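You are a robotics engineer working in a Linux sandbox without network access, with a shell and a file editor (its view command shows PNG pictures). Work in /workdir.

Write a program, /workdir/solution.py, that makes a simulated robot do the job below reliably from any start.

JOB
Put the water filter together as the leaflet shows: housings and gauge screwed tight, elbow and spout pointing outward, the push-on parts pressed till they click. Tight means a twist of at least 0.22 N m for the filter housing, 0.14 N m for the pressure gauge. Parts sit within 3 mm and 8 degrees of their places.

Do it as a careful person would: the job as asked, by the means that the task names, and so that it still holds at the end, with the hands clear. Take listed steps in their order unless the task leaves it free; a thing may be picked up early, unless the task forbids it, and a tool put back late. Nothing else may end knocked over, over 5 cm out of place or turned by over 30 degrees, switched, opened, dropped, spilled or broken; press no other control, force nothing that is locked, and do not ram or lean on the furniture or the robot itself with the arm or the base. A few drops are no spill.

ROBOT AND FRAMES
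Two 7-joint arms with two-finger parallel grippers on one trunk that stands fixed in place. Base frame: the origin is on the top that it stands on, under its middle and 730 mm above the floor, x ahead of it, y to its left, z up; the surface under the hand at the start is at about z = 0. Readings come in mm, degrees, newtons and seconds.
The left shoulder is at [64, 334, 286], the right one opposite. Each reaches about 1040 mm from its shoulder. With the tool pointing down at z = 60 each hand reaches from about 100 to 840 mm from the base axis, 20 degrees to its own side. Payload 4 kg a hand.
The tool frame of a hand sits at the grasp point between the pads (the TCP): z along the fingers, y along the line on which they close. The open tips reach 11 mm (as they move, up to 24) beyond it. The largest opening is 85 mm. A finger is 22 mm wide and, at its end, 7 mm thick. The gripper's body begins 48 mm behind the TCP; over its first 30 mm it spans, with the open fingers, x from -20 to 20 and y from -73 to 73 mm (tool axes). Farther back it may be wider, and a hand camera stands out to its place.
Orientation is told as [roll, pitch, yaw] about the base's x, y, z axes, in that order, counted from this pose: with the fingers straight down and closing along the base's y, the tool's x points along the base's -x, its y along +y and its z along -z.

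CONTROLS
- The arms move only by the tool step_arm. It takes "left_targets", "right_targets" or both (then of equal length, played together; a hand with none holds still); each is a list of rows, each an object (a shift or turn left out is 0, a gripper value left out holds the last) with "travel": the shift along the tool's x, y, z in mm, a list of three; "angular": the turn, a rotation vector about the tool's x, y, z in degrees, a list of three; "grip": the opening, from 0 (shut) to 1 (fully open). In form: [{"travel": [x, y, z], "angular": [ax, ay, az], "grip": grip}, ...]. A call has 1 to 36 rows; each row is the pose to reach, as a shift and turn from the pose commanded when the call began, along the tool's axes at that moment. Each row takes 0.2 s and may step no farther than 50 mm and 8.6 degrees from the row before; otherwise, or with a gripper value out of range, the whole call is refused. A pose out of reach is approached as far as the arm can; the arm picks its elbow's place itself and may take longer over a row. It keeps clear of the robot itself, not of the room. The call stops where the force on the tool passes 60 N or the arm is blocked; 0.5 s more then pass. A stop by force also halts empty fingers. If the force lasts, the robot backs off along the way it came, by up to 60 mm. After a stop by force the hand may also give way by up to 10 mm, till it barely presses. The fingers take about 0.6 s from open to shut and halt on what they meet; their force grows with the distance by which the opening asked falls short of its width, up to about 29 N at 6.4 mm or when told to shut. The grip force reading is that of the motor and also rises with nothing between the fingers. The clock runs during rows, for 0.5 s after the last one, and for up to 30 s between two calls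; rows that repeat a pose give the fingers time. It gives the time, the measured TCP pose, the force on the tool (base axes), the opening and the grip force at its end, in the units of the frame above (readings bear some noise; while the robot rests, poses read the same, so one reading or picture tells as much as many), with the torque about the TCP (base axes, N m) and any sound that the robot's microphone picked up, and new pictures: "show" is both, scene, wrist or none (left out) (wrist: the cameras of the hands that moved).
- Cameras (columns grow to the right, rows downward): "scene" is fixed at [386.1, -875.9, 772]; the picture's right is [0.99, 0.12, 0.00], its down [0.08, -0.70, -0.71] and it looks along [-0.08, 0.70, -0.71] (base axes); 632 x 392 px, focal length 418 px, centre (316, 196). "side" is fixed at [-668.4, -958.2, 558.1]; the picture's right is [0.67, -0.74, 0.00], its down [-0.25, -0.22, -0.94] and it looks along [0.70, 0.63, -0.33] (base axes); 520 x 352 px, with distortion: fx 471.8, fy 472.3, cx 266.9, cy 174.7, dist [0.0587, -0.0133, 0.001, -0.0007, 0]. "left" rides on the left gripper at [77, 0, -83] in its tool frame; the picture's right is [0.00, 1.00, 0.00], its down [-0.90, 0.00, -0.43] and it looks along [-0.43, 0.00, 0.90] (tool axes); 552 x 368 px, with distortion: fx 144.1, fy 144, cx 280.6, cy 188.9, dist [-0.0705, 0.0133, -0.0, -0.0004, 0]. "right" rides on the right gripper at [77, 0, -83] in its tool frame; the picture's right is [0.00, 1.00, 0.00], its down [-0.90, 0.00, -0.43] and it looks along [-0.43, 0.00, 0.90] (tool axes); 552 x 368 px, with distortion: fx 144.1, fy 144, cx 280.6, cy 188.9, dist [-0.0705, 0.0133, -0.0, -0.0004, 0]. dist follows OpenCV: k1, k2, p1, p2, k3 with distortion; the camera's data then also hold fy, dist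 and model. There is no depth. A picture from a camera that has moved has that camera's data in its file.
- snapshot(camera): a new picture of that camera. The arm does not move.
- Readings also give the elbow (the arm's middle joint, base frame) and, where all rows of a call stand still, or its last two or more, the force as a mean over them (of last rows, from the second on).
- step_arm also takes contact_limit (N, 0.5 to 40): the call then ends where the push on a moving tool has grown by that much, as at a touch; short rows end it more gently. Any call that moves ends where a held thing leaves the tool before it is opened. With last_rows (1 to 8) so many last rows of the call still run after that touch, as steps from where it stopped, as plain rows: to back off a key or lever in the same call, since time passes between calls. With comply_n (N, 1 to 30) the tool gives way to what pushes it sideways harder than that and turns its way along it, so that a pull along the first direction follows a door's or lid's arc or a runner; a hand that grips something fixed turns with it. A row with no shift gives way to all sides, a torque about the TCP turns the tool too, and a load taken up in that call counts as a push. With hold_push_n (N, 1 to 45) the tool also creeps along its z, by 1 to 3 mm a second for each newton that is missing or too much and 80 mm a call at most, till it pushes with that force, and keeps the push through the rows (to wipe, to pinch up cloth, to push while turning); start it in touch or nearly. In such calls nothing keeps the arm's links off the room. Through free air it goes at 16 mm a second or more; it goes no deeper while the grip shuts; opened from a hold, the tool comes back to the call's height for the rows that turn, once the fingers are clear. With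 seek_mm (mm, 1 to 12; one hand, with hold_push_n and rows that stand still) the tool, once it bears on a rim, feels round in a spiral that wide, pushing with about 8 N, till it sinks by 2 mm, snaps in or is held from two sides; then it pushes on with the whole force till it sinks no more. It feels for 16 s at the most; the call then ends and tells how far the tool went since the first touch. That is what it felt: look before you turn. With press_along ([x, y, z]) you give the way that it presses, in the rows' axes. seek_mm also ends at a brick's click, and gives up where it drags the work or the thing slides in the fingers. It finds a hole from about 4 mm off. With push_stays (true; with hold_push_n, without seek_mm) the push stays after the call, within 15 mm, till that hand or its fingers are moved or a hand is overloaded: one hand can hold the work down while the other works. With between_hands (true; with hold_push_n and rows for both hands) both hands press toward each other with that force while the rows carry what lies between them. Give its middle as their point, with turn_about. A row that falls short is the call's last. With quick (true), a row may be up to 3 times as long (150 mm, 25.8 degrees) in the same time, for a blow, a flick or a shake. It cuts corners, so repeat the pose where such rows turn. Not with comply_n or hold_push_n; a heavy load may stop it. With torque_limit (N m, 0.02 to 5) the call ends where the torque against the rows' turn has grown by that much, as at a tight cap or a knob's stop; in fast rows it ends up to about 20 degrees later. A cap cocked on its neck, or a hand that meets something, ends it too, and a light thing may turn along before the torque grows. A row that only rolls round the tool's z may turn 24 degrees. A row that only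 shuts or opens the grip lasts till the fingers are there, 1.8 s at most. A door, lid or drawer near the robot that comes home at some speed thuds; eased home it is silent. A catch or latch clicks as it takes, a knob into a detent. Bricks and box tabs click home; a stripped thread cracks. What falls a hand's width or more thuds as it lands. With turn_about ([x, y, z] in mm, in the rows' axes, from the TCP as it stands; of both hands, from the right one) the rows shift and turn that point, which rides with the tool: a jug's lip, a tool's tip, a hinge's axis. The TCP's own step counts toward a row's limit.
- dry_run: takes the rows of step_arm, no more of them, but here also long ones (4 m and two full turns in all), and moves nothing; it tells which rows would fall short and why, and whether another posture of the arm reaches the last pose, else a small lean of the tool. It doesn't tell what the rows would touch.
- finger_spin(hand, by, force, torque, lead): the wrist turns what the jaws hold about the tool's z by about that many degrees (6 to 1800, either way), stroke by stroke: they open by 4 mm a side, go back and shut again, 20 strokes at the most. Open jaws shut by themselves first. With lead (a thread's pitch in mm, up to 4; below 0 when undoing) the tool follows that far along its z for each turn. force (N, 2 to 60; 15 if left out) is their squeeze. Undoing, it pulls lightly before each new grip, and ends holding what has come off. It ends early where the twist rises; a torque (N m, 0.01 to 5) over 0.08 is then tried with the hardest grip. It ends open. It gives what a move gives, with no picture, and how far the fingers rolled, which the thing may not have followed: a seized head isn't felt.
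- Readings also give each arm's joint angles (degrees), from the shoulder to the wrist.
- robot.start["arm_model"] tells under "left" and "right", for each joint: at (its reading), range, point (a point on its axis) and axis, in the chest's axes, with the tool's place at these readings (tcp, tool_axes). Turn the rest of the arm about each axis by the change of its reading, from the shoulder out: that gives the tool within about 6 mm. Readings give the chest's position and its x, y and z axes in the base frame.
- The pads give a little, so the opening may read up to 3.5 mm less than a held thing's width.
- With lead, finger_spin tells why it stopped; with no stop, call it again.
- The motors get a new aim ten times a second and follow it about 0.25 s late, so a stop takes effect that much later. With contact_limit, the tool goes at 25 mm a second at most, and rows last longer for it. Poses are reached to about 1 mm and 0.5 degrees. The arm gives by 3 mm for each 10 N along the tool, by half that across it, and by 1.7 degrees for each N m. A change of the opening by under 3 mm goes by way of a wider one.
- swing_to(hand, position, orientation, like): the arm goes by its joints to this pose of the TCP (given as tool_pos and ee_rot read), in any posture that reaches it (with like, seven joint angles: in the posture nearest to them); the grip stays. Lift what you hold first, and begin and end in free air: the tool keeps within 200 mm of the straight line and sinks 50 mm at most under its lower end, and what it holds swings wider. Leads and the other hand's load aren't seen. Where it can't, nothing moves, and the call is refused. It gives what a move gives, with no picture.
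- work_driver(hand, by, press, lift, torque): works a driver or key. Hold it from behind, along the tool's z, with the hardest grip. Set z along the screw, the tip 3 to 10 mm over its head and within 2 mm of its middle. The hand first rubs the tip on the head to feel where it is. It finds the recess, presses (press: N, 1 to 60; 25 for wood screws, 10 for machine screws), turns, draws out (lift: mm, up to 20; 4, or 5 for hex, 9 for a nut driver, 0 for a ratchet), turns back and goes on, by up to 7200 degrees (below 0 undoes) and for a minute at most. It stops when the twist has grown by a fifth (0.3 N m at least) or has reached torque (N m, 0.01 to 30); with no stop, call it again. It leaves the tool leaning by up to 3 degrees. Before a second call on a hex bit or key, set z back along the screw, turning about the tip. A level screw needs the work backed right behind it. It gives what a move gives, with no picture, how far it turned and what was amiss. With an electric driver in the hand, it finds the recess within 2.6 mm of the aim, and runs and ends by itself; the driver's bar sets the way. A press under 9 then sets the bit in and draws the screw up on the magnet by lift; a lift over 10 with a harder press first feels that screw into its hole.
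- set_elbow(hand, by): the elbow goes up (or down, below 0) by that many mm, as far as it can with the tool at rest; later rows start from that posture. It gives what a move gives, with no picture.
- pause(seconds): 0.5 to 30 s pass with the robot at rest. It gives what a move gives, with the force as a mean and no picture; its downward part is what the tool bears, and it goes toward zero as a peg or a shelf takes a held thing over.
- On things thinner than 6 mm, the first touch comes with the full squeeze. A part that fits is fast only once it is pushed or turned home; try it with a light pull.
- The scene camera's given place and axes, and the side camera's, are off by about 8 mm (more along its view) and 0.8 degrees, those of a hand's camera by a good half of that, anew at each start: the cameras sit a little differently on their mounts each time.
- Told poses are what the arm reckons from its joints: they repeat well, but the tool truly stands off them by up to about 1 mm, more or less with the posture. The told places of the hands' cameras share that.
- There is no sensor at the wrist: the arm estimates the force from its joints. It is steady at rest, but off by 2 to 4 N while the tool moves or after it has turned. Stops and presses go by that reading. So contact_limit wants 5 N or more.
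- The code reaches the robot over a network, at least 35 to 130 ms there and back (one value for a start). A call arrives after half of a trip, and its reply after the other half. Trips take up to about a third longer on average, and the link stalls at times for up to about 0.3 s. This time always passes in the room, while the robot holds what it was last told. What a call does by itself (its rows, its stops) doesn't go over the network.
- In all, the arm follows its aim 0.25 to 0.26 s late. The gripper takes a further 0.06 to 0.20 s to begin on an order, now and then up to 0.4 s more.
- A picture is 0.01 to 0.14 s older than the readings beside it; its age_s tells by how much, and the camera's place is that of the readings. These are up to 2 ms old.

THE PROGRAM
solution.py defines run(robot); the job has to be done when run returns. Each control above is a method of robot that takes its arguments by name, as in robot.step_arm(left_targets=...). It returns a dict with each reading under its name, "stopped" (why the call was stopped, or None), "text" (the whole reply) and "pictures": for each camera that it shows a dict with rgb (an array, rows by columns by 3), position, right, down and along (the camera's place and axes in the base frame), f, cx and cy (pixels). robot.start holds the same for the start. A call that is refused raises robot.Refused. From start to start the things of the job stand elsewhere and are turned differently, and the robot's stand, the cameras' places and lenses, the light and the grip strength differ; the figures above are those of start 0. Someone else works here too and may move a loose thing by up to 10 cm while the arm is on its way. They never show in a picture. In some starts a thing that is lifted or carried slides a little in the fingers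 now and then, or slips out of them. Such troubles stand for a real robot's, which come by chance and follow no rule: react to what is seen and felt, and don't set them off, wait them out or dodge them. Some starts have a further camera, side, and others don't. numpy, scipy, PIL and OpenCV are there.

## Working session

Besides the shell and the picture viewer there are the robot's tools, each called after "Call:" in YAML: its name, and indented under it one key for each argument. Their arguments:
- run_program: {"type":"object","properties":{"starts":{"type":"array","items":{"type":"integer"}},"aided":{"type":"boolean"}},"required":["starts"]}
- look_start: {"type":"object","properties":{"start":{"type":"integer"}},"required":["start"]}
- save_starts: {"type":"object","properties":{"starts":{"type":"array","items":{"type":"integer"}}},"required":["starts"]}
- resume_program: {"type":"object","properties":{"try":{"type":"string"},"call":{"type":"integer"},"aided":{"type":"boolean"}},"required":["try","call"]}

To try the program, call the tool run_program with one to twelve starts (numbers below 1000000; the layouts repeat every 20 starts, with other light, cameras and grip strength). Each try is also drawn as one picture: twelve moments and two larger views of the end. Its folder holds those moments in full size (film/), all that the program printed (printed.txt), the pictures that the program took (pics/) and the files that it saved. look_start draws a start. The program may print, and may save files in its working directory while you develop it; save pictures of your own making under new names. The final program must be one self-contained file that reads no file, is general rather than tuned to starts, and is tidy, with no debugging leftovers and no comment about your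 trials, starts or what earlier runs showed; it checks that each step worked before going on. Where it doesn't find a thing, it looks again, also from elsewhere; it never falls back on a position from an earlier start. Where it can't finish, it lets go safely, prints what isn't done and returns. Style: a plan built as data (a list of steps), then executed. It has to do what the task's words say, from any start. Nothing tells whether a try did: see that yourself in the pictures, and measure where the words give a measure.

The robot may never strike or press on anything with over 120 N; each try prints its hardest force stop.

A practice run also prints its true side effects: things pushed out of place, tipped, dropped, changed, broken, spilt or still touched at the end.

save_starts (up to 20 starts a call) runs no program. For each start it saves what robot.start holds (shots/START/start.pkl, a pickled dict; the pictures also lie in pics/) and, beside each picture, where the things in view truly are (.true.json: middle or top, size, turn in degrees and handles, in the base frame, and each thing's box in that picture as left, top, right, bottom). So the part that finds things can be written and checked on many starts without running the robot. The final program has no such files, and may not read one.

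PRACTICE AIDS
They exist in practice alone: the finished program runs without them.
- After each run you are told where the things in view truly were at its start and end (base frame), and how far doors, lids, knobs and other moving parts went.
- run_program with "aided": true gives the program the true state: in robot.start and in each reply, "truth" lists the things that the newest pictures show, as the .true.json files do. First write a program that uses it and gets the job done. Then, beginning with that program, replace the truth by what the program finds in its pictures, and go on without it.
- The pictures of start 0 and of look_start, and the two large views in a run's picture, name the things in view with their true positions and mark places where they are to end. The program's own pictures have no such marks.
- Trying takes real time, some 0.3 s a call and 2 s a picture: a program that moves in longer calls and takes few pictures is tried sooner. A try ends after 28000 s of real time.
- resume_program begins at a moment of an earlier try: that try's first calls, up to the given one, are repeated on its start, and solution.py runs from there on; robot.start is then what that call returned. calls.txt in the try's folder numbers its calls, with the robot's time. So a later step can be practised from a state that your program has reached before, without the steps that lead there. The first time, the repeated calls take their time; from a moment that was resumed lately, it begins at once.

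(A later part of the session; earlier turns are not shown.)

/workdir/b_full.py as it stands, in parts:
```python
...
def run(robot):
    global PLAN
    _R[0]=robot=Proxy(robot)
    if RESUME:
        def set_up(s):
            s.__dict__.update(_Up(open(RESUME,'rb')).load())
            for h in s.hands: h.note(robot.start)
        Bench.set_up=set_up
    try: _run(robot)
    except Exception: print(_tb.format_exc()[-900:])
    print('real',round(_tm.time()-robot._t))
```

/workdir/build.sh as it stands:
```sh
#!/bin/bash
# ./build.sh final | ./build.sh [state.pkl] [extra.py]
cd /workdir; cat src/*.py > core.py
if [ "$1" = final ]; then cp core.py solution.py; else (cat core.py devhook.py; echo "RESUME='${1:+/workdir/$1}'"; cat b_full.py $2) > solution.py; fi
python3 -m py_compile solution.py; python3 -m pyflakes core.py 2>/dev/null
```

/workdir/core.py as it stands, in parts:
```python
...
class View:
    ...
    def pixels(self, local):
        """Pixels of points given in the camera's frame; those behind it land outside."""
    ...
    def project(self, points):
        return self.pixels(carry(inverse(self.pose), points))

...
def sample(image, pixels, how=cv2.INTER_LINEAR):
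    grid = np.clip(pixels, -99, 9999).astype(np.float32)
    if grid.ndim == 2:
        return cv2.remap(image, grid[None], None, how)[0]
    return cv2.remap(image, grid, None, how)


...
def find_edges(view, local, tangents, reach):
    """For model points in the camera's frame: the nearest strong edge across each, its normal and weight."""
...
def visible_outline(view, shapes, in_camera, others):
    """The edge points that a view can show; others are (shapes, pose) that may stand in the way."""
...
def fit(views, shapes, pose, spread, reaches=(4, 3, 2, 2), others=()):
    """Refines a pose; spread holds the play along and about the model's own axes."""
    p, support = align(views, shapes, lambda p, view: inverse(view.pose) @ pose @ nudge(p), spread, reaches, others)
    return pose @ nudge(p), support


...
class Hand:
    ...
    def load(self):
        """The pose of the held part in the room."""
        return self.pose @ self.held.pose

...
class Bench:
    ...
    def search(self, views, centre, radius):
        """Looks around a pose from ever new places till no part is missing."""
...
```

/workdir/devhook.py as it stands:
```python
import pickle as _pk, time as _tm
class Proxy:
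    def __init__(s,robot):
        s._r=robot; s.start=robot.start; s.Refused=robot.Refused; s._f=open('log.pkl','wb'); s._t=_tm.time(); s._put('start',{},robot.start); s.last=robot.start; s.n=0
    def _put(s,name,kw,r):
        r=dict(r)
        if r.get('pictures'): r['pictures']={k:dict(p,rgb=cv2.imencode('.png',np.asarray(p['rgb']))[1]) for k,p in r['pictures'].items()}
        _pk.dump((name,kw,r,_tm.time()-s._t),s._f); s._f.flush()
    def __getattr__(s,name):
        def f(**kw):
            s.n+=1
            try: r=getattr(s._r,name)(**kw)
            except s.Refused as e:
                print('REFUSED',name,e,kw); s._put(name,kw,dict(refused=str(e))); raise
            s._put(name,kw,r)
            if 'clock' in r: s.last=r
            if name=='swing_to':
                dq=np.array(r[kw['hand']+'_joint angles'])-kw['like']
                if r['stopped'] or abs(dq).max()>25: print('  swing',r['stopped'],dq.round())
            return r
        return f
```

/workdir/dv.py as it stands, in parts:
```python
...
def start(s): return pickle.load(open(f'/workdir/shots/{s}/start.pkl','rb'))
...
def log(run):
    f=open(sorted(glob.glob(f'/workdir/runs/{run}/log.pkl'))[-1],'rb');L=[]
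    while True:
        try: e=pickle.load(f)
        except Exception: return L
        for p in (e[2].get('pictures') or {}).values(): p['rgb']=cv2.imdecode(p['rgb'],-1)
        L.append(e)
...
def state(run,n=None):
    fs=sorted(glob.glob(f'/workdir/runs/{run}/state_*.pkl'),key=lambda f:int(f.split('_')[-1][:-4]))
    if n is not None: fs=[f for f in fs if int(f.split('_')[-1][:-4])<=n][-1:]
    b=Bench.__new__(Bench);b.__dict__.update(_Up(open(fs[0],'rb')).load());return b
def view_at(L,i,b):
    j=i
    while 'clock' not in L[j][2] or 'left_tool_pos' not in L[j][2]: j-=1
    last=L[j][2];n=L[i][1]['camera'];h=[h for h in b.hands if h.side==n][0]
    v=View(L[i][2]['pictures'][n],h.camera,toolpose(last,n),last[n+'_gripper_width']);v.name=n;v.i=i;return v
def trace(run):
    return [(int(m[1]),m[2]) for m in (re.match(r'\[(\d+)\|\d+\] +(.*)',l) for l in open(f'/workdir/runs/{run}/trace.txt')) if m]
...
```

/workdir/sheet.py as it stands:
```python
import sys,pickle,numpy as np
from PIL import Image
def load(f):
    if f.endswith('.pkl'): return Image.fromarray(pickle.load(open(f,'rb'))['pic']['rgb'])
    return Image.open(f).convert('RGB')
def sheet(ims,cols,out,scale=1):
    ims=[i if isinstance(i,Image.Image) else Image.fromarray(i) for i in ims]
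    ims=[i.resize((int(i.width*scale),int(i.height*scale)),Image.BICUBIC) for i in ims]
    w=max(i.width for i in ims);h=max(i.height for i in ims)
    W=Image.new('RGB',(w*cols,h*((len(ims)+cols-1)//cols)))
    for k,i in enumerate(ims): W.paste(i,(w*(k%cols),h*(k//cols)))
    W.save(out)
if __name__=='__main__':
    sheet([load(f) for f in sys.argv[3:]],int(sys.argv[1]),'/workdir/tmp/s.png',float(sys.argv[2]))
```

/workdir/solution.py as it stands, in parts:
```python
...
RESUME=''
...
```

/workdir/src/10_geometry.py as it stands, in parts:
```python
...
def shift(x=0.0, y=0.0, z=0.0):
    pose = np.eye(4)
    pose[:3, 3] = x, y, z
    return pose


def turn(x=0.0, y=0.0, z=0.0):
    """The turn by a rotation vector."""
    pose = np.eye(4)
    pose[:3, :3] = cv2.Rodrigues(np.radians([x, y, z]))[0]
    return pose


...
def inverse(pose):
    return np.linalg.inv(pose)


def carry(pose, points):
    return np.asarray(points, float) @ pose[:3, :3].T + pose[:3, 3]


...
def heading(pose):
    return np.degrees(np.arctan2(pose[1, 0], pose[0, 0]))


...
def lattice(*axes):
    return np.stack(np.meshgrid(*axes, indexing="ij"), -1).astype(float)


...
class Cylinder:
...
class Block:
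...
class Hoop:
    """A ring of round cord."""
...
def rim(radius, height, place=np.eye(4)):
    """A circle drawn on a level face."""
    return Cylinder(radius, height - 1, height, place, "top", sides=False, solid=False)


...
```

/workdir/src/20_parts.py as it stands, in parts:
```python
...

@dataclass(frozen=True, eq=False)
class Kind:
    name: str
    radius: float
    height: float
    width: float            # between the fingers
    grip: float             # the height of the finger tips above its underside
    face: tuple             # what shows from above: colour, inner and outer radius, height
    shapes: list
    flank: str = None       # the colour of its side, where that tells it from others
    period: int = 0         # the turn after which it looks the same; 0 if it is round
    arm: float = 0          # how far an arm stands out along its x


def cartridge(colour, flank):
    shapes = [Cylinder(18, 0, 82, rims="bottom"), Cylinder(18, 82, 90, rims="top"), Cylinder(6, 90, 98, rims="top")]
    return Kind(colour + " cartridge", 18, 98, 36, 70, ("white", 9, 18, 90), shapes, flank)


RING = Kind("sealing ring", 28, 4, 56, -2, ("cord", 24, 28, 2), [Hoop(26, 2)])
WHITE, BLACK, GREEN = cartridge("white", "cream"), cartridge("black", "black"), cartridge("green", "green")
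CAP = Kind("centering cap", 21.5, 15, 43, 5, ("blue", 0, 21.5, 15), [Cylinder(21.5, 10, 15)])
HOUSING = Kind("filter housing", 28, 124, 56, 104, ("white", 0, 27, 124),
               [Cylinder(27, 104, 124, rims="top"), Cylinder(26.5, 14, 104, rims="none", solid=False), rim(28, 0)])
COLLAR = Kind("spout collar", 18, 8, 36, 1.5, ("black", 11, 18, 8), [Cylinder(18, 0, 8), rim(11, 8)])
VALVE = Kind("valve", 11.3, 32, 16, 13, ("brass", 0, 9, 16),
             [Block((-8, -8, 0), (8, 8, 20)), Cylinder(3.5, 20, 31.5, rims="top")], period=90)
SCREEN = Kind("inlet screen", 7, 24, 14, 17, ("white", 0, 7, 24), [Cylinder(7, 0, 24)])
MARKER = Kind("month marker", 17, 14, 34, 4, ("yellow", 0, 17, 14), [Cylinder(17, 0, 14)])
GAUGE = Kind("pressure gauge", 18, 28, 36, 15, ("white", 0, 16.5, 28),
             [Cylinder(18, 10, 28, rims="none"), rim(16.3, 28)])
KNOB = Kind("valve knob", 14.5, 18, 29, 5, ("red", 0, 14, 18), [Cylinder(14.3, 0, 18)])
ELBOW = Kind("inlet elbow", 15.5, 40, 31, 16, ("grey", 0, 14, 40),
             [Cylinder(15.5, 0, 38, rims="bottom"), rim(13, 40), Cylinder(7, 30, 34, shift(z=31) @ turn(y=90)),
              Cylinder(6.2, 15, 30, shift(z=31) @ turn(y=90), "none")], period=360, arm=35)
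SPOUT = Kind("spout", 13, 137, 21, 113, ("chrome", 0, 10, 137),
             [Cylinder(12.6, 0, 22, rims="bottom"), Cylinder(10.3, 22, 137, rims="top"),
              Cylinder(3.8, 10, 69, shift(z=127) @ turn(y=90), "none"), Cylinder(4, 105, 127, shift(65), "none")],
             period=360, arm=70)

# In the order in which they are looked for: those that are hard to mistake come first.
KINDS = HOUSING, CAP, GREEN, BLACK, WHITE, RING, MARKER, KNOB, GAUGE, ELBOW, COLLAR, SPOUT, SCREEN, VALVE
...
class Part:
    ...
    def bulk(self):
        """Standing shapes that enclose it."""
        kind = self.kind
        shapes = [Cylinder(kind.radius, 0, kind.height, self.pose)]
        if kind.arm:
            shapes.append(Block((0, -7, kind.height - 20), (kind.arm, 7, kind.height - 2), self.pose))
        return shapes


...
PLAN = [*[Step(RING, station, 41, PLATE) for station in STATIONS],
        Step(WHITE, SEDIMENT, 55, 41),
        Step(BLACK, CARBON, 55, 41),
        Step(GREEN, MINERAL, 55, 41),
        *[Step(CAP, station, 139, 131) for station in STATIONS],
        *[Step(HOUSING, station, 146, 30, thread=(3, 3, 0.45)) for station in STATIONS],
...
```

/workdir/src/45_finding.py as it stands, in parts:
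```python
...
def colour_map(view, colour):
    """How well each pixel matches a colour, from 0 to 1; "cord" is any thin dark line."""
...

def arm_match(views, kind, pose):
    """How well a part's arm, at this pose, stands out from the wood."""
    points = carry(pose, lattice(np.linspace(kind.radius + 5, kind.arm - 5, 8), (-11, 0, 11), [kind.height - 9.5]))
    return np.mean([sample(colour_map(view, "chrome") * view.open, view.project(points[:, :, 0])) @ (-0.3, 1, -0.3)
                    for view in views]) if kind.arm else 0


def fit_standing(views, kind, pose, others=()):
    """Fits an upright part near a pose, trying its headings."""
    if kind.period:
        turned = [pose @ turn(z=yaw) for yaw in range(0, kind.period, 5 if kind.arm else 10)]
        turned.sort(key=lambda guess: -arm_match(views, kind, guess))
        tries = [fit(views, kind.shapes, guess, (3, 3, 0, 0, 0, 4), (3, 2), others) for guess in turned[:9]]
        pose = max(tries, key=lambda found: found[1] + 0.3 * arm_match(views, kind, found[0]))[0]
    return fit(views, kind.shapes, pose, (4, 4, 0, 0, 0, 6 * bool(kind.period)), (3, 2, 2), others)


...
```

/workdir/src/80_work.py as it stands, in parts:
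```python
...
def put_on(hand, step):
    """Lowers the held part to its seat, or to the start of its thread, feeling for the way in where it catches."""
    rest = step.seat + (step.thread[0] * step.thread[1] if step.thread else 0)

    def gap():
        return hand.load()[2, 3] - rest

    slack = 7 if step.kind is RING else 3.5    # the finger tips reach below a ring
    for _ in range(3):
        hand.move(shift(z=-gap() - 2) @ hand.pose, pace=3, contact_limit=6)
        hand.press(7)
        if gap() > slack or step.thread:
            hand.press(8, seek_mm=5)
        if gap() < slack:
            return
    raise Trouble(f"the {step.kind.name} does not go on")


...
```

View /workdir/tmp/s.png

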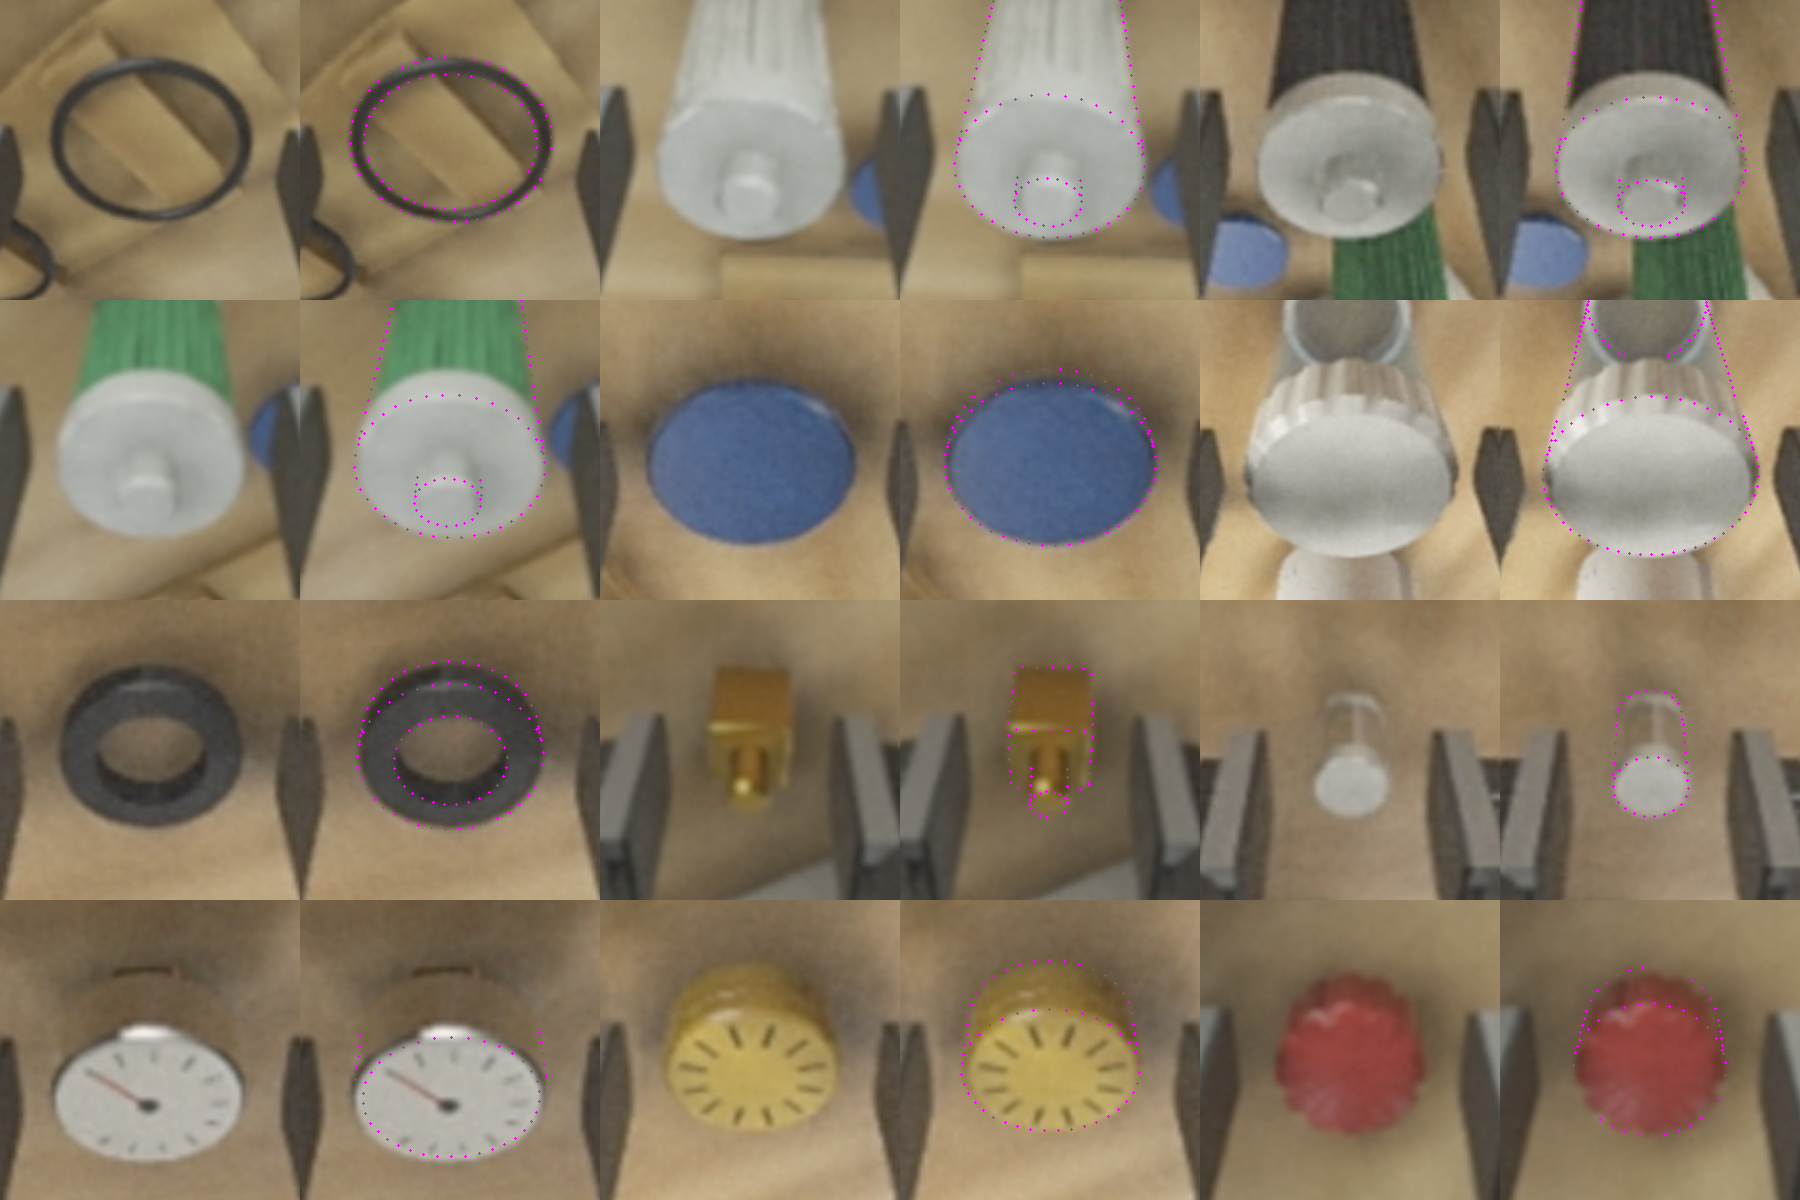

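```bash
cd /workdir && cat > dims.py <<'E'
from dv import *
runs=sys.argv[1].split(',');only=sys.argv[2:] 
inst={}
for run in runs:
    L=log(run);b=state(run,9999);F=[]
    for n,t in trace(run):
        if t.startswith('CHOOSE'):
            k=PLAN[int(t.split()[1])].kind;p=np.array(re.search(r'\[(.*?)\]',t)[1].split(),float);F.append([k,p,[]])
        if t.startswith('follow') and F:
            F[-1][1]=F[-1][1]+np.array(re.search(r'\[(.*?)\]',t)[1].split(),float)
            if 'True' in t: F[-1][2].append(n)
    for k,p,ns in F:
        if len(ns)==3 and (not only or k.name.split()[-1] in only): inst.setdefault(k.name.split()[-1],[]).append([shift(*p[:3])@turn(z=p[3]),[view_at(L,n,b) for n in ns[1:]],k])
    if run=='010_start40': inst['elbow']=[[shift(173.5,-391),[view_at(L,n,b) for n in (694,696,703,711)],ELBOW]]
    del L
A=shift(z=31)@turn(y=90)
M={'ring':(lambda r,c:[Hoop(r,c)],[26,2]),
'cartridge':(lambda a,b,c,d,e:[Cylinder(a,0,b,rims='bottom'),Cylinder(c,b,90),Cylinder(d,90,e,rims='top')],[17.3,84,17.7,5,98]),
'cap':(lambda r,z:[Cylinder(r,z,15)],[21,12]),
'housing':(lambda a,b,c:[Cylinder(a,104,124,rims='top'),Cylinder(b,14,104,rims='none',solid=False),rim(c,0)],[26,26.5,28]),
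'collar':(lambda a,b:[Cylinder(a,0,8),rim(b,8)],[17.6,11]),
'valve':(lambda a,b,c,d:[Block((-a,-a,0),(a,a,b)),Cylinder(c,b,d,rims='top')],[7.8,20,3.5,31]),
'screen':(lambda a:[Cylinder(a,0,24)],[7]),
'marker':(lambda a,b:[Cylinder(a,b,14)],[16.7,0]),
'gauge':(lambda a,b:[Cylinder(a,10,28,rims='none'),rim(b,28)],[18,16.3]),
'knob':(lambda a,b:[Cylinder(a,b,18)],[13.7,0]),
'elbow':(lambda a,t,b,c,d,e,f,h:[Cylinder(a,0,t,rims='bottom'),rim(b,40),Cylinder(c,d,e,shift(z=h)@turn(y=90)),Cylinder(f,15,d,shift(z=h)@turn(y=90),'none')],[15,38,13.5,7,30,34,6,31]),
'spout':(lambda a,b,c,d,e,f,g:[Cylinder(a,0,22,rims='bottom'),Cylinder(b,22,c,rims='top'),Cylinder(d,10,e,shift(z=f)@turn(y=90),'none'),Cylinder(4,105,f,shift(g),'none')],[12.6,10.3,137,3.8,69,127,65]),
}
def score(v,sh,T):
    C=inverse(v.pose)@T;P,Tn=visible_outline(v,sh,C,());f,n,w=find_edges(v,carry(C,P),Tn@C[:3,:3].T,2)
    e=((v.pixels(carry(C,P))-f)*n).sum(1);return np.mean(np.sqrt(w)*np.exp(-(e/.7)**2))
for name,I in inst.items():
    f,d=M[name];d=np.array(d,float);k=I[0][2]
    s0=np.mean([score(v,k.shapes,fit(V,k.shapes,T,(3,3,0,0,0,3*bool(k.period)),(2,2))[0]) for T,V,_ in I for v in V])
    for step in (.4,.4,.2,.2,.1):
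        for it in I: it[0]=fit(it[1],f(*d),it[0],(3,3,0,0,0,3*bool(k.period)),(2,2))[0]
        Ts=[(v,fit([v],f(*d),T,(3,3,0,0,0,0),(2,))[0]) for T,V,_ in I for v in V]
        for j in range(len(d)):
            c=[d+np.eye(len(d))[j]*step*m for m in (0,-1,1,-2,2)];s=[np.mean([score(v,f(*x),T) for v,T in Ts]) for x in c];d=c[int(np.argmax(s))]
    print(name,len(I),d,'%.2f -> %.2f'%(s0,max(s)),[ (fit(V[-1:],f(*d),T,(4,4,4,0,0,0),(3,2,2))[0][2,3]-T[2,3]).round(1) for T,V,_ in I],flush=True)
E
time python3 dims.py 010_start40,010_start41
```

```text
ring 5 [26.3  1.9] 0.77 -> 0.92 [np.float64(-0.3), np.float64(0.0), np.float64(0.0), np.float64(0.4), np.float64(0.3)]
cartridge 3 [17.4 82.8 18.1  5.9 97.3] 0.57 -> 0.65 [np.float64(0.5), np.float64(-0.2), np.float64(-0.3)]
cap 3 [21.3 14.6] 0.59 -> 0.87 [np.float64(0.3), np.float64(0.0), np.float64(-0.4)]
housing 3 [25.4 27.1 28.4] 0.48 -> 0.52 [np.float64(-0.3), np.float64(-0.5), np.float64(-0.1)]
collar 2 [17.7 11. ] 0.52 -> 0.63 [np.float64(-0.0), np.float64(-0.2)]
valve 1 [ 8.  20.1  2.7 30.3] 0.47 -> 0.54 [np.float64(0.2)]
screen 1 [6.9] 0.57 -> 0.61 [np.float64(-1.4)]
gauge 1 [16.8 17. ] 0.45 -> 0.84 [np.float64(0.4)]
marker 1 [16.7  0.8] 0.53 -> 0.63 [np.float64(-0.5)]
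knob 1 [13.8  2.4] 0.45 -> 0.64 [np.float64(-0.3)]
elbow 1 [15.4 38.7 12.7  6.9 29.  33.2  6.2 31. ] 0.56 -> 0.69 [np.float64(-0.1)]
real	0m24.396s
user	0m15.347s
sys	0m1.188s
```

```bash
cd /workdir && cat > t13.py <<'E'
from dv import *
run='010_start41';L=log(run);b=state(run,700)
for i in list(range(53,72)):
    n,kw,r,t=L[i]
    h='left' if 'left_targets' in kw or kw.get('hand')=='left' else 'right'
    print(i,n,{k:v for k,v in kw.items() if k in('contact_limit','hold_push_n','seek_mm')},r.get(h+'_tool_pos'),r.get(h+'_ee_rot'),r.get(h+'_force'),r.get(h+'_gripper_width'),r.get('heard'),(r.get('stopped') or '')[:60])
print(b.base, heading(b.base))
v=view_at(L,61,b)
sheet([v.rgb,view_at(L,47,b).rgb],2,'tmp/s.png',1.6)
E
python3 t13.py; ls runs/010_start41/film
```

```text
53 step_arm {} [214.5, 364.6, 45.5] [0.2, 15.1, -39.9] [-0.4, 0.1, 1.9] 72.4 None 
54 step_arm {'contact_limit': 10} [214.5, 363.6, 34.4] [0.1, 15.0, -39.9] [-0.1, -0.9, -1.3] 72.4 None 
55 snapshot {} None None None None None 
56 step_arm {} [215.2, 364.2, 34.2] [0.0, 15.1, -40.0] [-1.1, -1.4, -1.1] 55.6 None 
57 step_arm {} [214.4, 364.1, 195.2] [-0.1, 14.8, -40.1] [-0.7, 0.3, -0.8] 55.6 None 
58 swing_to {} [210.7, 65.7, 195.1] [0.1, 15.1, -123.6] [-0.2, -0.6, 0.3] 55.6 None 
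59 snapshot {} None None None None None 
60 step_arm {} [209.8, 64.6, 67.8] [0.1, 14.5, -124.0] [0.7, -1.7, -0.8] 55.6 None 
61 snapshot {} None None None None None 
62 step_arm {} [208.9, 64.3, 59.4] [-0.4, 14.6, -124.1] [0.1, -1.4, -2.6] 55.6 None 
63 step_arm {'contact_limit': 6} [209.3, 64.2, 48.6] [-0.4, 14.6, -124.2] [0.9, -1.0, 2.0] 55.6 None stopped in row 6 (right hand): the force on the tool changed
64 step_arm {'hold_push_n': 7} [209.2, 64.6, 48.4] [-0.1, 14.6, -124.2] [-0.4, -1.2, 6.6] 55.6 None 
65 step_arm {'hold_push_n': 8, 'seek_mm': 5} [210.3, 65.0, 48.4] [-0.1, 14.4, -125.5] [-1.5, -0.3, 1.1] 55.6 None stopped in row 6 (right hand): it sank and bears again, or i
66 step_arm {'contact_limit': 6} [210.3, 64.9, 48.2] [0.0, 14.4, -125.6] [-1.4, 0.4, 0.8] 55.6 None stopped in row 3 (right hand): the force on the tool changed
67 step_arm {'hold_push_n': 7} [210.3, 64.9, 48.1] [0.0, 14.4, -125.6] [-1.9, -1.4, 7.2] 55.6 None 
68 step_arm {'hold_push_n': 8, 'seek_mm': 5} [209.0, 65.0, 48.2] [0.1, 14.4, -125.7] [1.1, 1.1, 1.6] 55.6 None stopped in row 6 (right hand): it sank and bears again, or i
69 step_arm {'contact_limit': 6} [209.0, 65.0, 48.1] [0.0, 14.4, -125.7] [0.5, 0.4, 0.6] 55.6 None stopped in row 3 (right hand): the force on the tool changed
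70 step_arm {'hold_push_n': 7} [209.0, 65.0, 48.0] [0.0, 14.4, -125.7] [-0.2, -1.4, 7.3] 55.6 None 
71 step_arm {'hold_push_n': 8, 'seek_mm': 5} [209.9, 65.8, 48.2] [0.0, 13.5, -127.8] [-6.9, -9.9, 9.7] 55.6 None 
[[  0.07  -1.     0.   242.65]
 [  1.     0.07  -0.    66.21]
 [  0.     0.     1.    -0.  ]
 [  0.     0.     0.     1.  ]] 86.19019623757677
00_0s.png
01_24s.png
02_37s.png
03_47s.png
04_60s.png
05_91s.png
06_107s.png
07_124s.png
08_139s.png
09_160s.png
10_184s.png
11_212s.png
```

View /workdir/tmp/s.png

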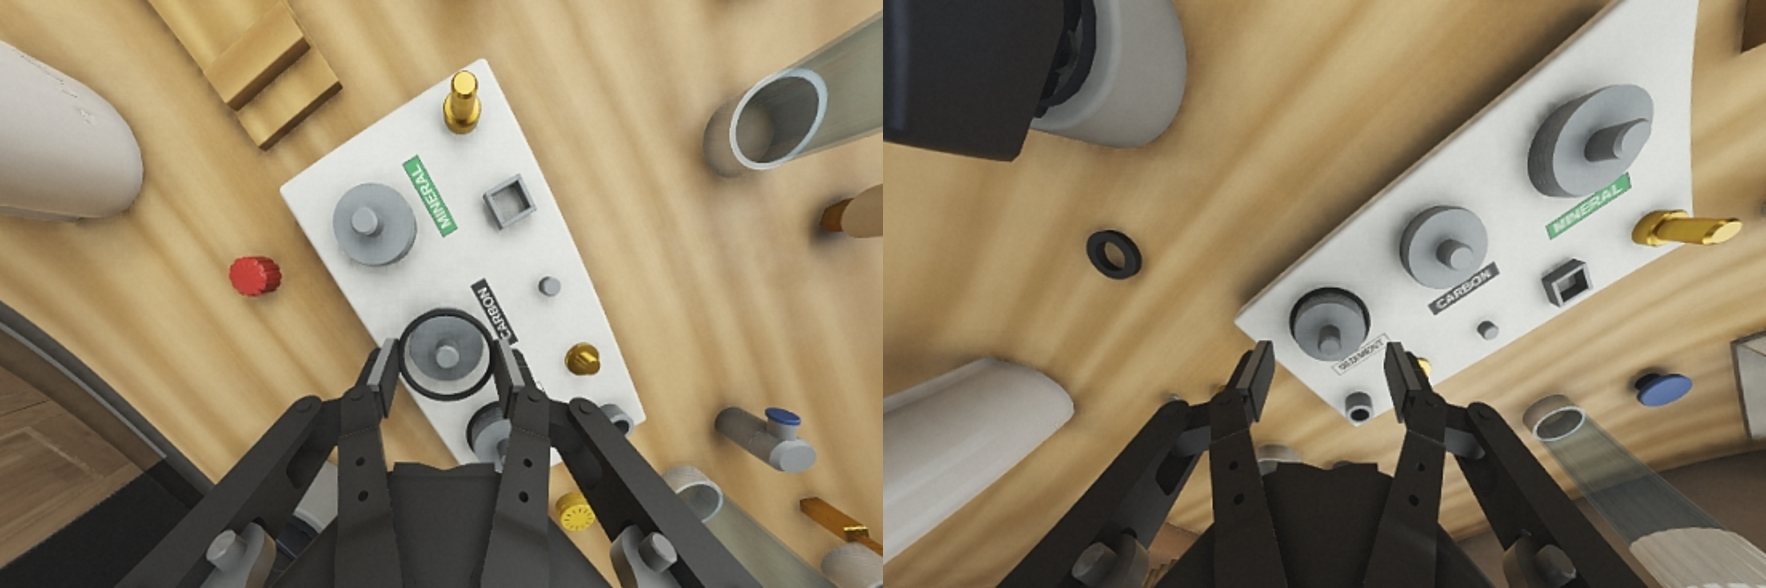

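```bash
cd /workdir && cat > t14.py <<'E'
from dv import *
L=log('010_start40')
for i in (679,680): print(L[i][2]['text'][:1500]);print(repr(L[i][2]['heard']));print('--')
from collections import Counter
C=Counter()
for d in sorted(glob.glob('runs/*/log.pkl')):
    f=open(d,'rb')
    while True:
        try: e=pickle.load(f)
        except Exception: break
        if e[2].get('heard'): C[(d.split('/')[1],str(e[2]['heard']))]+=1
print(C)
E
python3 t14.py; ls runs; du -sh runs; df -h . | tail -1
```

```text
clock: 1322.2
left_tool_pos: [237.0, -187.6, 86.5]
left_ee_rot: [0.3, 8.6, 160.1]
left_force: [-0.1, 1.1, -1.2]
left_ft_torque: [-0.07, -0.17, -0.13]
left_gripper_width: 28.8
left_gripper_force: 23.7
left_joint angles: [76.9, 41.8, 3.4, 89.3, 6.5, 43.9, -59.1]
left_elbow: [128.9, 57.8, 599.0]
right_tool_pos: [203.9, -534.9, 480.1]
right_ee_rot: [0.0, 0.2, 125.0]
right_force: [-3.4, -0.4, -2.5]
right_ft_torque: [0.29, -0.36, 0.11]
right_gripper_width: 42.9
right_gripper_force: 0.1
right_joint angles: [-53.7, -7.2, 1.2, 81.3, 0.2, 105.8, 0.0]
right_elbow: [23.8, -291.2, 703.1]
left joints allow a turn about the tool's z of: [280.0, -150.0]
chest position: [0.2, -0.1, 286.0]
chest axes: [[1.0, 0.0, 0.0], [0.0, 1.0, 0.0], [0.0, 0.0, 1.0]]
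heard: pop
stopped in row 6 (left hand): the force on the tool changed by as much as was asked; the commanded pose now lies on the row's line, as far along as the tool got
'pop'
--
clock: 1324.0
left_tool_pos: [236.7, -187.9, 76.5]
left_ee_rot: [0.3, 8.6, 160.0]
left_force: [-1.7, 3.2, 6.6]
left_mean force: [-1.31, 2.25, 3.17]
left_ft_torque: [0.04, -0.43, 0.09]
left_gripper_width: 28.8
left_gripper_force: 23.7
left_joint angles: [77.0, 42.8, 3.5, 89.6, 6.6, 42.6, -59.3]
left_elbow: [129.9, 52.0, 594.1]
right_tool_pos: [203.9, -534.9, 480.1]
right_ee_rot: [0.0, 0.2, 125.0]
right_force: [-3.2, -0.3, -2.5]
right_mean force: [-3.34, -0.26, -2.6]
right_ft_torque: [0.29, -0.33, 0.1]
right_gripper_width: 42.9
right_gripper_force: 0.1
right_joint angles: [-53.7, -7.2, 1.2, 81.3, 0.2, 105.8, 0.0]
right_elbow: [23.8, -291.2, 703.1]
left joints allow a turn about the tool's z of: [280.0, -150.0]
chest position: [0.2, -0.1, 286.0]
chest axes: [[1.0, 0.0, 0.0001], [0.0, 1.0, 0.0], [-0.0001, 0.0, 1.0]]
heard: snap
'snap'
--
Counter({('010_start40', 'snap'): 3, ('010_start40', 'pop'): 1})
002_start0
003_start0
004_start0
005_start0
006_start0
007_start0
008_start20
008_start24
009_start21
009_start22
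009_start23
009_start26
009_start27
009_start29
009_start31
009_start33
009_start34
009_start35
009_start36
009_start38
010_start40
010_start41
462M	runs
/dev/vda        252G  2.2G   79G   3% /
```

```bash
cd /workdir && python3 - <<'E'
import re
p='src/20_parts.py';s=open(p).read()
a=s.index('@dataclass(frozen=True, eq=False)\nclass Kind');b=s.index('# In the order in which they')
s=s[:a]+'''@dataclass(frozen=True, eq=False)
class Kind:
    name: str
    radius: float
    height: float
    width: float            # between the fingers
    grip: float             # the height of the finger tips above its underside
    face: tuple             # what shows from above: colour, inner and outer radius, height
    shapes: list
    flank: str = None       # the colour of its side, where that tells it from others
    period: int = 0         # the turn after which it looks the same; 0 if it is round
    arm: tuple = None       # what stands out along its x: colour, from where to where, height


def cartridge(colour, flank):
    shapes = [Cylinder(17.4, 0, 83, rims="bottom"), Cylinder(18, 83, 90), Cylinder(5.7, 90, 97.5, rims="top")]
    return Kind(colour + " cartridge", 18, 98, 36, 70, ("white", 9, 18, 90), shapes, flank)


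RING = Kind("sealing ring", 28, 4, 56, -2, ("cord", 24, 28, 2), [Hoop(26.3, 1.9)])
WHITE, BLACK, GREEN = cartridge("white", "cream"), cartridge("black", "black"), cartridge("green", "green")
CAP = Kind("centering cap", 21.5, 15, 43, 5, ("blue", 0, 21.5, 15), [rim(21.3, 14.8)])
HOUSING = Kind("filter housing", 28, 124, 56, 104, ("white", 0, 27, 124),
               [Cylinder(25.4, 104, 124, rims="top", sides=False), Cylinder(27, 14, 104, rims="none", solid=False),
                rim(28.4, 0)])
COLLAR = Kind("spout collar", 18, 8, 36, 1.5, ("black", 11, 18, 8), [Cylinder(17.7, 0, 8), rim(11, 8)])
VALVE = Kind("valve", 11.3, 32, 16, 13, ("brass", 0, 9, 16),
             [Block((-8, -8, 0), (8, 8, 20)), Cylinder(3, 20, 30.5, rims="top")], period=90)
SCREEN = Kind("inlet screen", 7, 24, 14, 17, ("white", 0, 7, 24), [Cylinder(6.9, 0, 24)])
MARKER = Kind("month marker", 17, 14, 34, 4, ("yellow", 0, 17, 14), [Cylinder(16.7, 0.8, 14)])
GAUGE = Kind("pressure gauge", 18, 28, 36, 15, ("white", 0, 16.5, 28), [rim(17, 28)])
KNOB = Kind("valve knob", 14.5, 18, 29, 5, ("red", 0, 14, 18), [Cylinder(13.8, 2, 18)])
ELBOW = Kind("inlet elbow", 15.5, 40, 31, 16, ("grey", 0, 14, 40),
             [Cylinder(15.4, 0, 38.7, rims="bottom"), rim(12.7, 40), Cylinder(6.9, 29, 33.2, shift(z=31) @ turn(y=90)),
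              Cylinder(6.2, 15, 29, shift(z=31) @ turn(y=90), "none")], period=360, arm=("blue", 29, 34, 31))
SPOUT = Kind("spout", 13, 137, 21, 113, ("chrome", 0, 10, 137),
             [Cylinder(12.6, 0, 22, rims="bottom"), Cylinder(10.3, 22, 137, rims="top"),
              Cylinder(3.8, 10, 69, shift(z=127) @ turn(y=90), "none"), Cylinder(4, 105, 127, shift(65), "none")],
             period=360, arm=("chrome", 18, 68, 127))

'''+s[b:]
s=s.replace('Block((0, -7, kind.height - 20), (kind.arm, 7, kind.height - 2), self.pose)','Block((0, -7, kind.height - 20), (kind.arm[2] + 2, 7, kind.height - 2), self.pose)')
open(p,'w').write(s)
p='src/45_finding.py';s=open(p).read()
a=s.index('def arm_match');b=s.index('def fit_standing')
s=s[:a]+'''def arm_match(views, kind, pose):
    """How well a part's arm, at this pose, stands out by its colour."""
    if not kind.arm:
        return 0
    colour, near, far, height = kind.arm
    points = carry(pose, lattice(np.linspace(near, far, 8), (-11, 0, 11), [height]))[:, :, 0]
    return np.mean([sample(colour_map(view, colour) * view.open, view.project(points)) @ (-0.3, 1, -0.3)
                    for view in views])


'''+s[b:]
open(p,'w').write(s)
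p='src/80_work.py';s=open(p).read()
s=s.replace('slack = 7 if','slack = 11 if')
open(p,'w').write(s)
E
sed -i 's/^    _R\[0\]=robot=Proxy(robot)/    _R[0]=robot=Proxy(robot)/' b_full.py
./build.sh runs/010_start40/state_657.pkl; sed -n 655,660p runs/010_start40/calls.txt; head -3 runs/010_start40/calls.txt
```

```text
655 1283.3 s step_arm
656 1284.5 s step_arm
657 1284.6 s snapshot
658 1290.8 s step_arm
659 1293.4 s swing_to
660 1295.8 s swing_to
1 15.3 s swing_to
2 18.0 s swing_to
3 18.1 s snapshot
```

Call:
resume_program:
  try: "010_start40"
  call: 657
  aided: true

```text
start 40: the program ran to its end; ended at 1285 s after 0 calls; force stops 0; side effects: none; picture: runs/011_start40/film.png
truly, at the start (base frame, mm): filter base middle [283.0, -129.0, 28.0], turned -90.0 degrees; sealing ring middle [210.0, 235.0, 19.0], turned 89.0 degrees; white cartridge middle [369.0, 322.0, 49.0], turned 127.0 degrees; centering cap middle [125.0, 163.0, 8.0], turned 114.0 degrees; sealing ring middle [209.0, 155.0, 19.0], turned 89.0 degrees; black cartridge middle [385.0, 141.0, 49.0], turned 9.0 degrees; centering cap middle [294.0, 266.0, 8.0], turned -4.0 degrees; sealing ring middle [208.0, 75.0, 19.0], turned 89.0 degrees; green cartridge middle [361.0, 72.0, 49.0], turned -62.0 degrees; centering cap middle [289.0, 63.0, 8.0], turned 12.0 degrees; inlet screen middle [434.0, -252.0, 12.0], turned 129.0 degrees; spout collar middle [351.0, -431.0, 4.0], turned 11.0 degrees; filter housing middle [507.0, -293.0, 62.0], turned -7.0 degrees; filter housing middle [554.0, -408.0, 62.0], turned 14.0 degrees; filter housing middle [128.0, -529.0, 62.0], turned -110.0 degrees; inlet elbow middle [183.0, -391.0, 20.0], turned -178.0 degrees
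truly, at the end (base frame, mm): filter base middle [283.0, -129.0, 28.0], turned -90.0 degrees; sealing ring middle [313.0, -213.0, 28.0], turned 111.0 degrees; white cartridge middle [312.0, -44.0, 90.0], turned 65.0 degrees; centering cap middle [313.0, -129.0, 139.0], turned 115.0 degrees; sealing ring middle [313.0, -128.0, 28.0], turned 109.0 degrees; black cartridge middle [313.0, -129.0, 90.0], turned -11.0 degrees; centering cap middle [312.0, -44.0, 139.0], turned -18.0 degrees; sealing ring middle [312.0, -43.0, 28.0], turned 89.0 degrees; green cartridge middle [313.0, -214.0, 90.0], turned -92.0 degrees; centering cap middle [312.0, -214.0, 139.0], turned -85.0 degrees; inlet screen middle [237.0, -12.0, 38.0], turned 140.0 degrees; spout collar middle [237.0, -245.0, 30.0], turned -3.0 degrees; filter housing middle [313.0, -214.0, 92.0], turned 132.0 degrees; filter housing middle [313.0, -129.0, 92.0], turned 167.0 degrees; filter housing middle [312.0, -44.0, 92.0], turned 109.0 degrees; inlet elbow middle [183.0, -391.0, 20.0], turned -178.0 degrees
Traceback (most recent call last):
  File "solution.py", line 1499, in run
    try: _run(robot)
         ~~~~^^^^^^^
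  File "solution.py", line 1418, in run
    bench = Bench(robot)
  File "solution.py", line 1003, in __init__
    self.hands = [Hand(robot, "left"), Hand(robot, "right")]
                  ~~~~^^^^^^^^^^^^^^^
  File "solution.py", line 801, in __init__
    self.camera = Camera(robot.start["pictures"][side], self.pose)
                         ~~~~~~~~~~~~~~~~~~~~~~~^^^^^^
KeyError: 'left'

real 0
```

```bash
cd /workdir && python3 - <<'E'
s=open('b_full.py').read()
s=s.replace("""    if RESUME:
""","""    if RESUME:
        st=_pk.load(open(_os.path.dirname(RESUME)+'/log.pkl','rb'))[2]
        if 'arm_model' not in st: st=_pk.load(open('/workdir/shots/0/start.pkl','rb'))
        robot.start={**st,**{k:v for k,v in robot.pause(seconds=0.5).items() if k!='pictures'}}
""")
open('b_full.py','w').write(s)
E
./build.sh runs/010_start40/state_657.pkl
```

```text
(no output)
```

Call:
resume_program:
  try: "010_start40"
  call: 657
  aided: true

```text
start 40: the program ran to its end; ended at 1469 s after 95 calls; force stops 0; side effects: none; picture: runs/012_start40/film.png
truly, at the start (base frame, mm): filter base middle [283.0, -129.0, 28.0], turned -90.0 degrees; sealing ring middle [210.0, 235.0, 19.0], turned 89.0 degrees; white cartridge middle [369.0, 322.0, 49.0], turned 127.0 degrees; centering cap middle [125.0, 163.0, 8.0], turned 114.0 degrees; sealing ring middle [209.0, 155.0, 19.0], turned 89.0 degrees; black cartridge middle [385.0, 141.0, 49.0], turned 9.0 degrees; centering cap middle [294.0, 266.0, 8.0], turned -4.0 degrees; sealing ring middle [208.0, 75.0, 19.0], turned 89.0 degrees; green cartridge middle [361.0, 72.0, 49.0], turned -62.0 degrees; centering cap middle [289.0, 63.0, 8.0], turned 12.0 degrees; inlet screen middle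 [434.0, -252.0, 12.0], turned 129.0 degrees; spout collar middle [351.0, -431.0, 4.0], turned 11.0 degrees; filter housing middle [507.0, -293.0, 62.0], turned -7.0 degrees; filter housing middle [554.0, -408.0, 62.0], turned 14.0 degrees; filter housing middle [128.0, -529.0, 62.0], turned -110.0 degrees; inlet elbow middle [183.0, -391.0, 20.0], turned -178.0 degrees
truly, at the end (base frame, mm): filter base middle [283.0, -129.0, 28.0], turned -90.0 degrees; white cartridge middle [312.0, -44.0, 90.0], turned 65.0 degrees; black cartridge middle [313.0, -129.0, 90.0], turned -11.0 degrees; green cartridge middle [313.0, -214.0, 90.0], turned -92.0 degrees; spout collar middle [237.0, -245.0, 30.0], turned -3.0 degrees; filter housing middle [313.0, -214.0, 92.0], turned 132.0 degrees; filter housing middle [313.0, -129.0, 92.0], turned 167.0 degrees; filter housing middle [312.0, -44.0, 92.0], turned 109.0 degrees; inlet elbow middle [237.0, -4.0, 46.0], turned -91.0 degrees; pressure gauge middle [237.0, -69.0, 43.0], turned 36.0 degrees; month marker middle [237.0, -129.0, 33.0], turned -84.0 degrees; flow knob middle [236.0, -187.0, 55.0], turned -63.0 degrees; filter spout middle [238.0, -276.0, 105.0], turned -89.0 degrees
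NO CLICK valve knob Counter({'snap': 1, 'pop': 1})
real 249
```

```bash
cd /workdir && cat runs/012_start40/trace.txt
```

```text
[1|1286] STEP 17 valve knob real 1
[1|1286] CHOOSE 17 valve knob [154.9 -52.3   0.    0. ] left lean -8 tw 0 yaw -40 via None
[10|1309]  follow True [ 0.2 -1.1  0.   0. ] sup 0.89 like 1.00
[12|1310]  follow True [-0.6  0.3  0.   0. ] sup 0.77 like 1.00
[15|1313]  follow True [-0.  -0.2  0.   0. ] sup 0.62 like 0.99
[19|1319]  load [-0.   0.2  0.  -0.  -0.   0. ] sup 0.70 0.70 [ 0.1 -0.1 -0.1  0.  -0.   0. ]
[19|1319]  base True [-0.9 -1.4  0.  -0.3] sup 0.77
[21|1321]  load [-0. -0.  0.  0.  0. -0.] sup 0.67 0.68 [ 0.3  0.1 -0.5  0.  -0.9  0. ]
[21|1321]  base True [-0.7  0.   0.   0.1] sup 0.71
[24|1325]  press 7  [ 236.9 -187.3   46.3] -> [ 237.  -187.4   46.3]  
[25|1327]  press 12  [ 237.  -187.4   46.3] -> [ 237.1 -187.9   46.2]  
[26|1329]  press 20  [ 237.1 -187.9   46.2] -> [ 237.3 -188.6   41.5]  
[27|1331]  press 3  [ 237.3 -188.6   41.5] -> [ 237.2 -187.7   41.6]  
[30|1333]  seated [0.2 0.6 0.  0.  0.  0. ] sup 0.78
[30|1333] STEP 18 inlet elbow real 58
[30|1333] CHOOSE 18 inlet elbow [ 174.1 -391.2    0.   -21.6] right lean 30 tw 20 yaw -2 via None
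[36|1346]  follow False [-0.5  0.4  0.  23.4] sup 0.72 like 0.91
[36|1346] CHOOSE 18 inlet elbow [ 173.6 -390.9    0.     1.8] right lean 30 tw 20 yaw 22 via None
[38|1349]  follow True [ 0.5  0.1  0.  -0.8] sup 0.69 like 0.89
[40|1351]  follow True [-0.9 -0.6  0.  -0.1] sup 0.78 like 0.88
[43|1354]  follow True [-1.4 -0.2  0.  -2.5] sup 0.68 like 0.97
[48|1363]  load [ 0.5  0.1  0.  -0.   0.   3. ] sup 0.72 0.75 [ 1.8  0.1 -0.4  0.   0.8 -3.4]
[48|1363]  base True [ 0.1  0.7 -0.   0.1] sup 0.75
[50|1365]  load [ 0.1  0.1  0.   0.  -0.   0.2] sup 0.69 0.71 [ 0.6 -0.1 -0.1  0.   0.6 -0.3]
[50|1365]  base True [-1.3 -0.3  0.  -0.6] sup 0.71
[53|1370]  press 7  [236.1 -12.8  40.5] -> [236.4 -12.6  40.4]  
[54|1387]  press 8 seek [236.4 -12.6  40.4] -> [239.3  -7.6  40.1]  
[56|1390]  press 7  [240.4  -8.2  39.9] -> [240.8  -8.4  39.9]  
[57|1401]  press 8 seek [240.8  -8.4  39.9] -> [237.5 -14.1  26. ] snap  it sank and bears again, or is held fro
[58|1403]  press 12  [237.5 -14.1  26. ] -> [237.5 -14.1  26. ]  
[59|1404]  press 3  [237.5 -14.1  26. ] -> [237.5 -14.1  26. ]  
[62|1407]  seated [-1.  -0.6  0.   0.   0.  -1.7] sup 0.81
[62|1407] STEP 19 spout real 190
[62|1407] CHOOSE 19 spout [ 82.7  36.7   0.  136. ] left lean 0 tw 20 yaw 156 via None
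[71|1426]  follow False [  -0.1   -1.4    0.  -229. ] sup 0.67 like 0.91
[71|1426] CHOOSE 19 spout [ 82.6  35.2   0.  -92.9] left lean 0 tw 20 yaw -73 via None
[73|1435]  follow True [ 1.6 -0.2  0.  -3.8] sup 0.70 like 0.94
[75|1437]  follow True [-1.1  1.7  0.   2.9] sup 0.70 like 0.94
[78|1440]  follow True [-0.5  1.   0.  -0.4] sup 0.63 like 0.82
[82|1447]  load [ 0.3  0.5  0.   0.  -0.  -0.2] sup 0.55 0.65 [ 1.4 -0.8 -1.9  0.  -1.3  0.8]
[82|1447]  base True [ 2.9 -0.9 -0.   0.4] sup 0.79
[84|1449]  load [ 0.3  0.   0.   0.  -0.   0. ] sup 0.61 0.65 [ 0.3  0.2  0.1  0.   1.2 -0.4]
[84|1449]  base True [-0.  -0.2  0.  -0. ] sup 0.74
[87|1453]  press 7  [ 237.8 -245.6   51.9] -> [ 238.  -246.    34.9] snap 
[88|1455]  press 12  [ 238.  -246.    34.9] -> [ 237.8 -245.    34.6]  
[89|1457]  press 3  [ 237.8 -245.    34.6] -> [ 237.7 -244.8   34.6]  
[92|1460]  seated [-2.  -0.6  0.   0.   0.   0.3] sup 0.62
```

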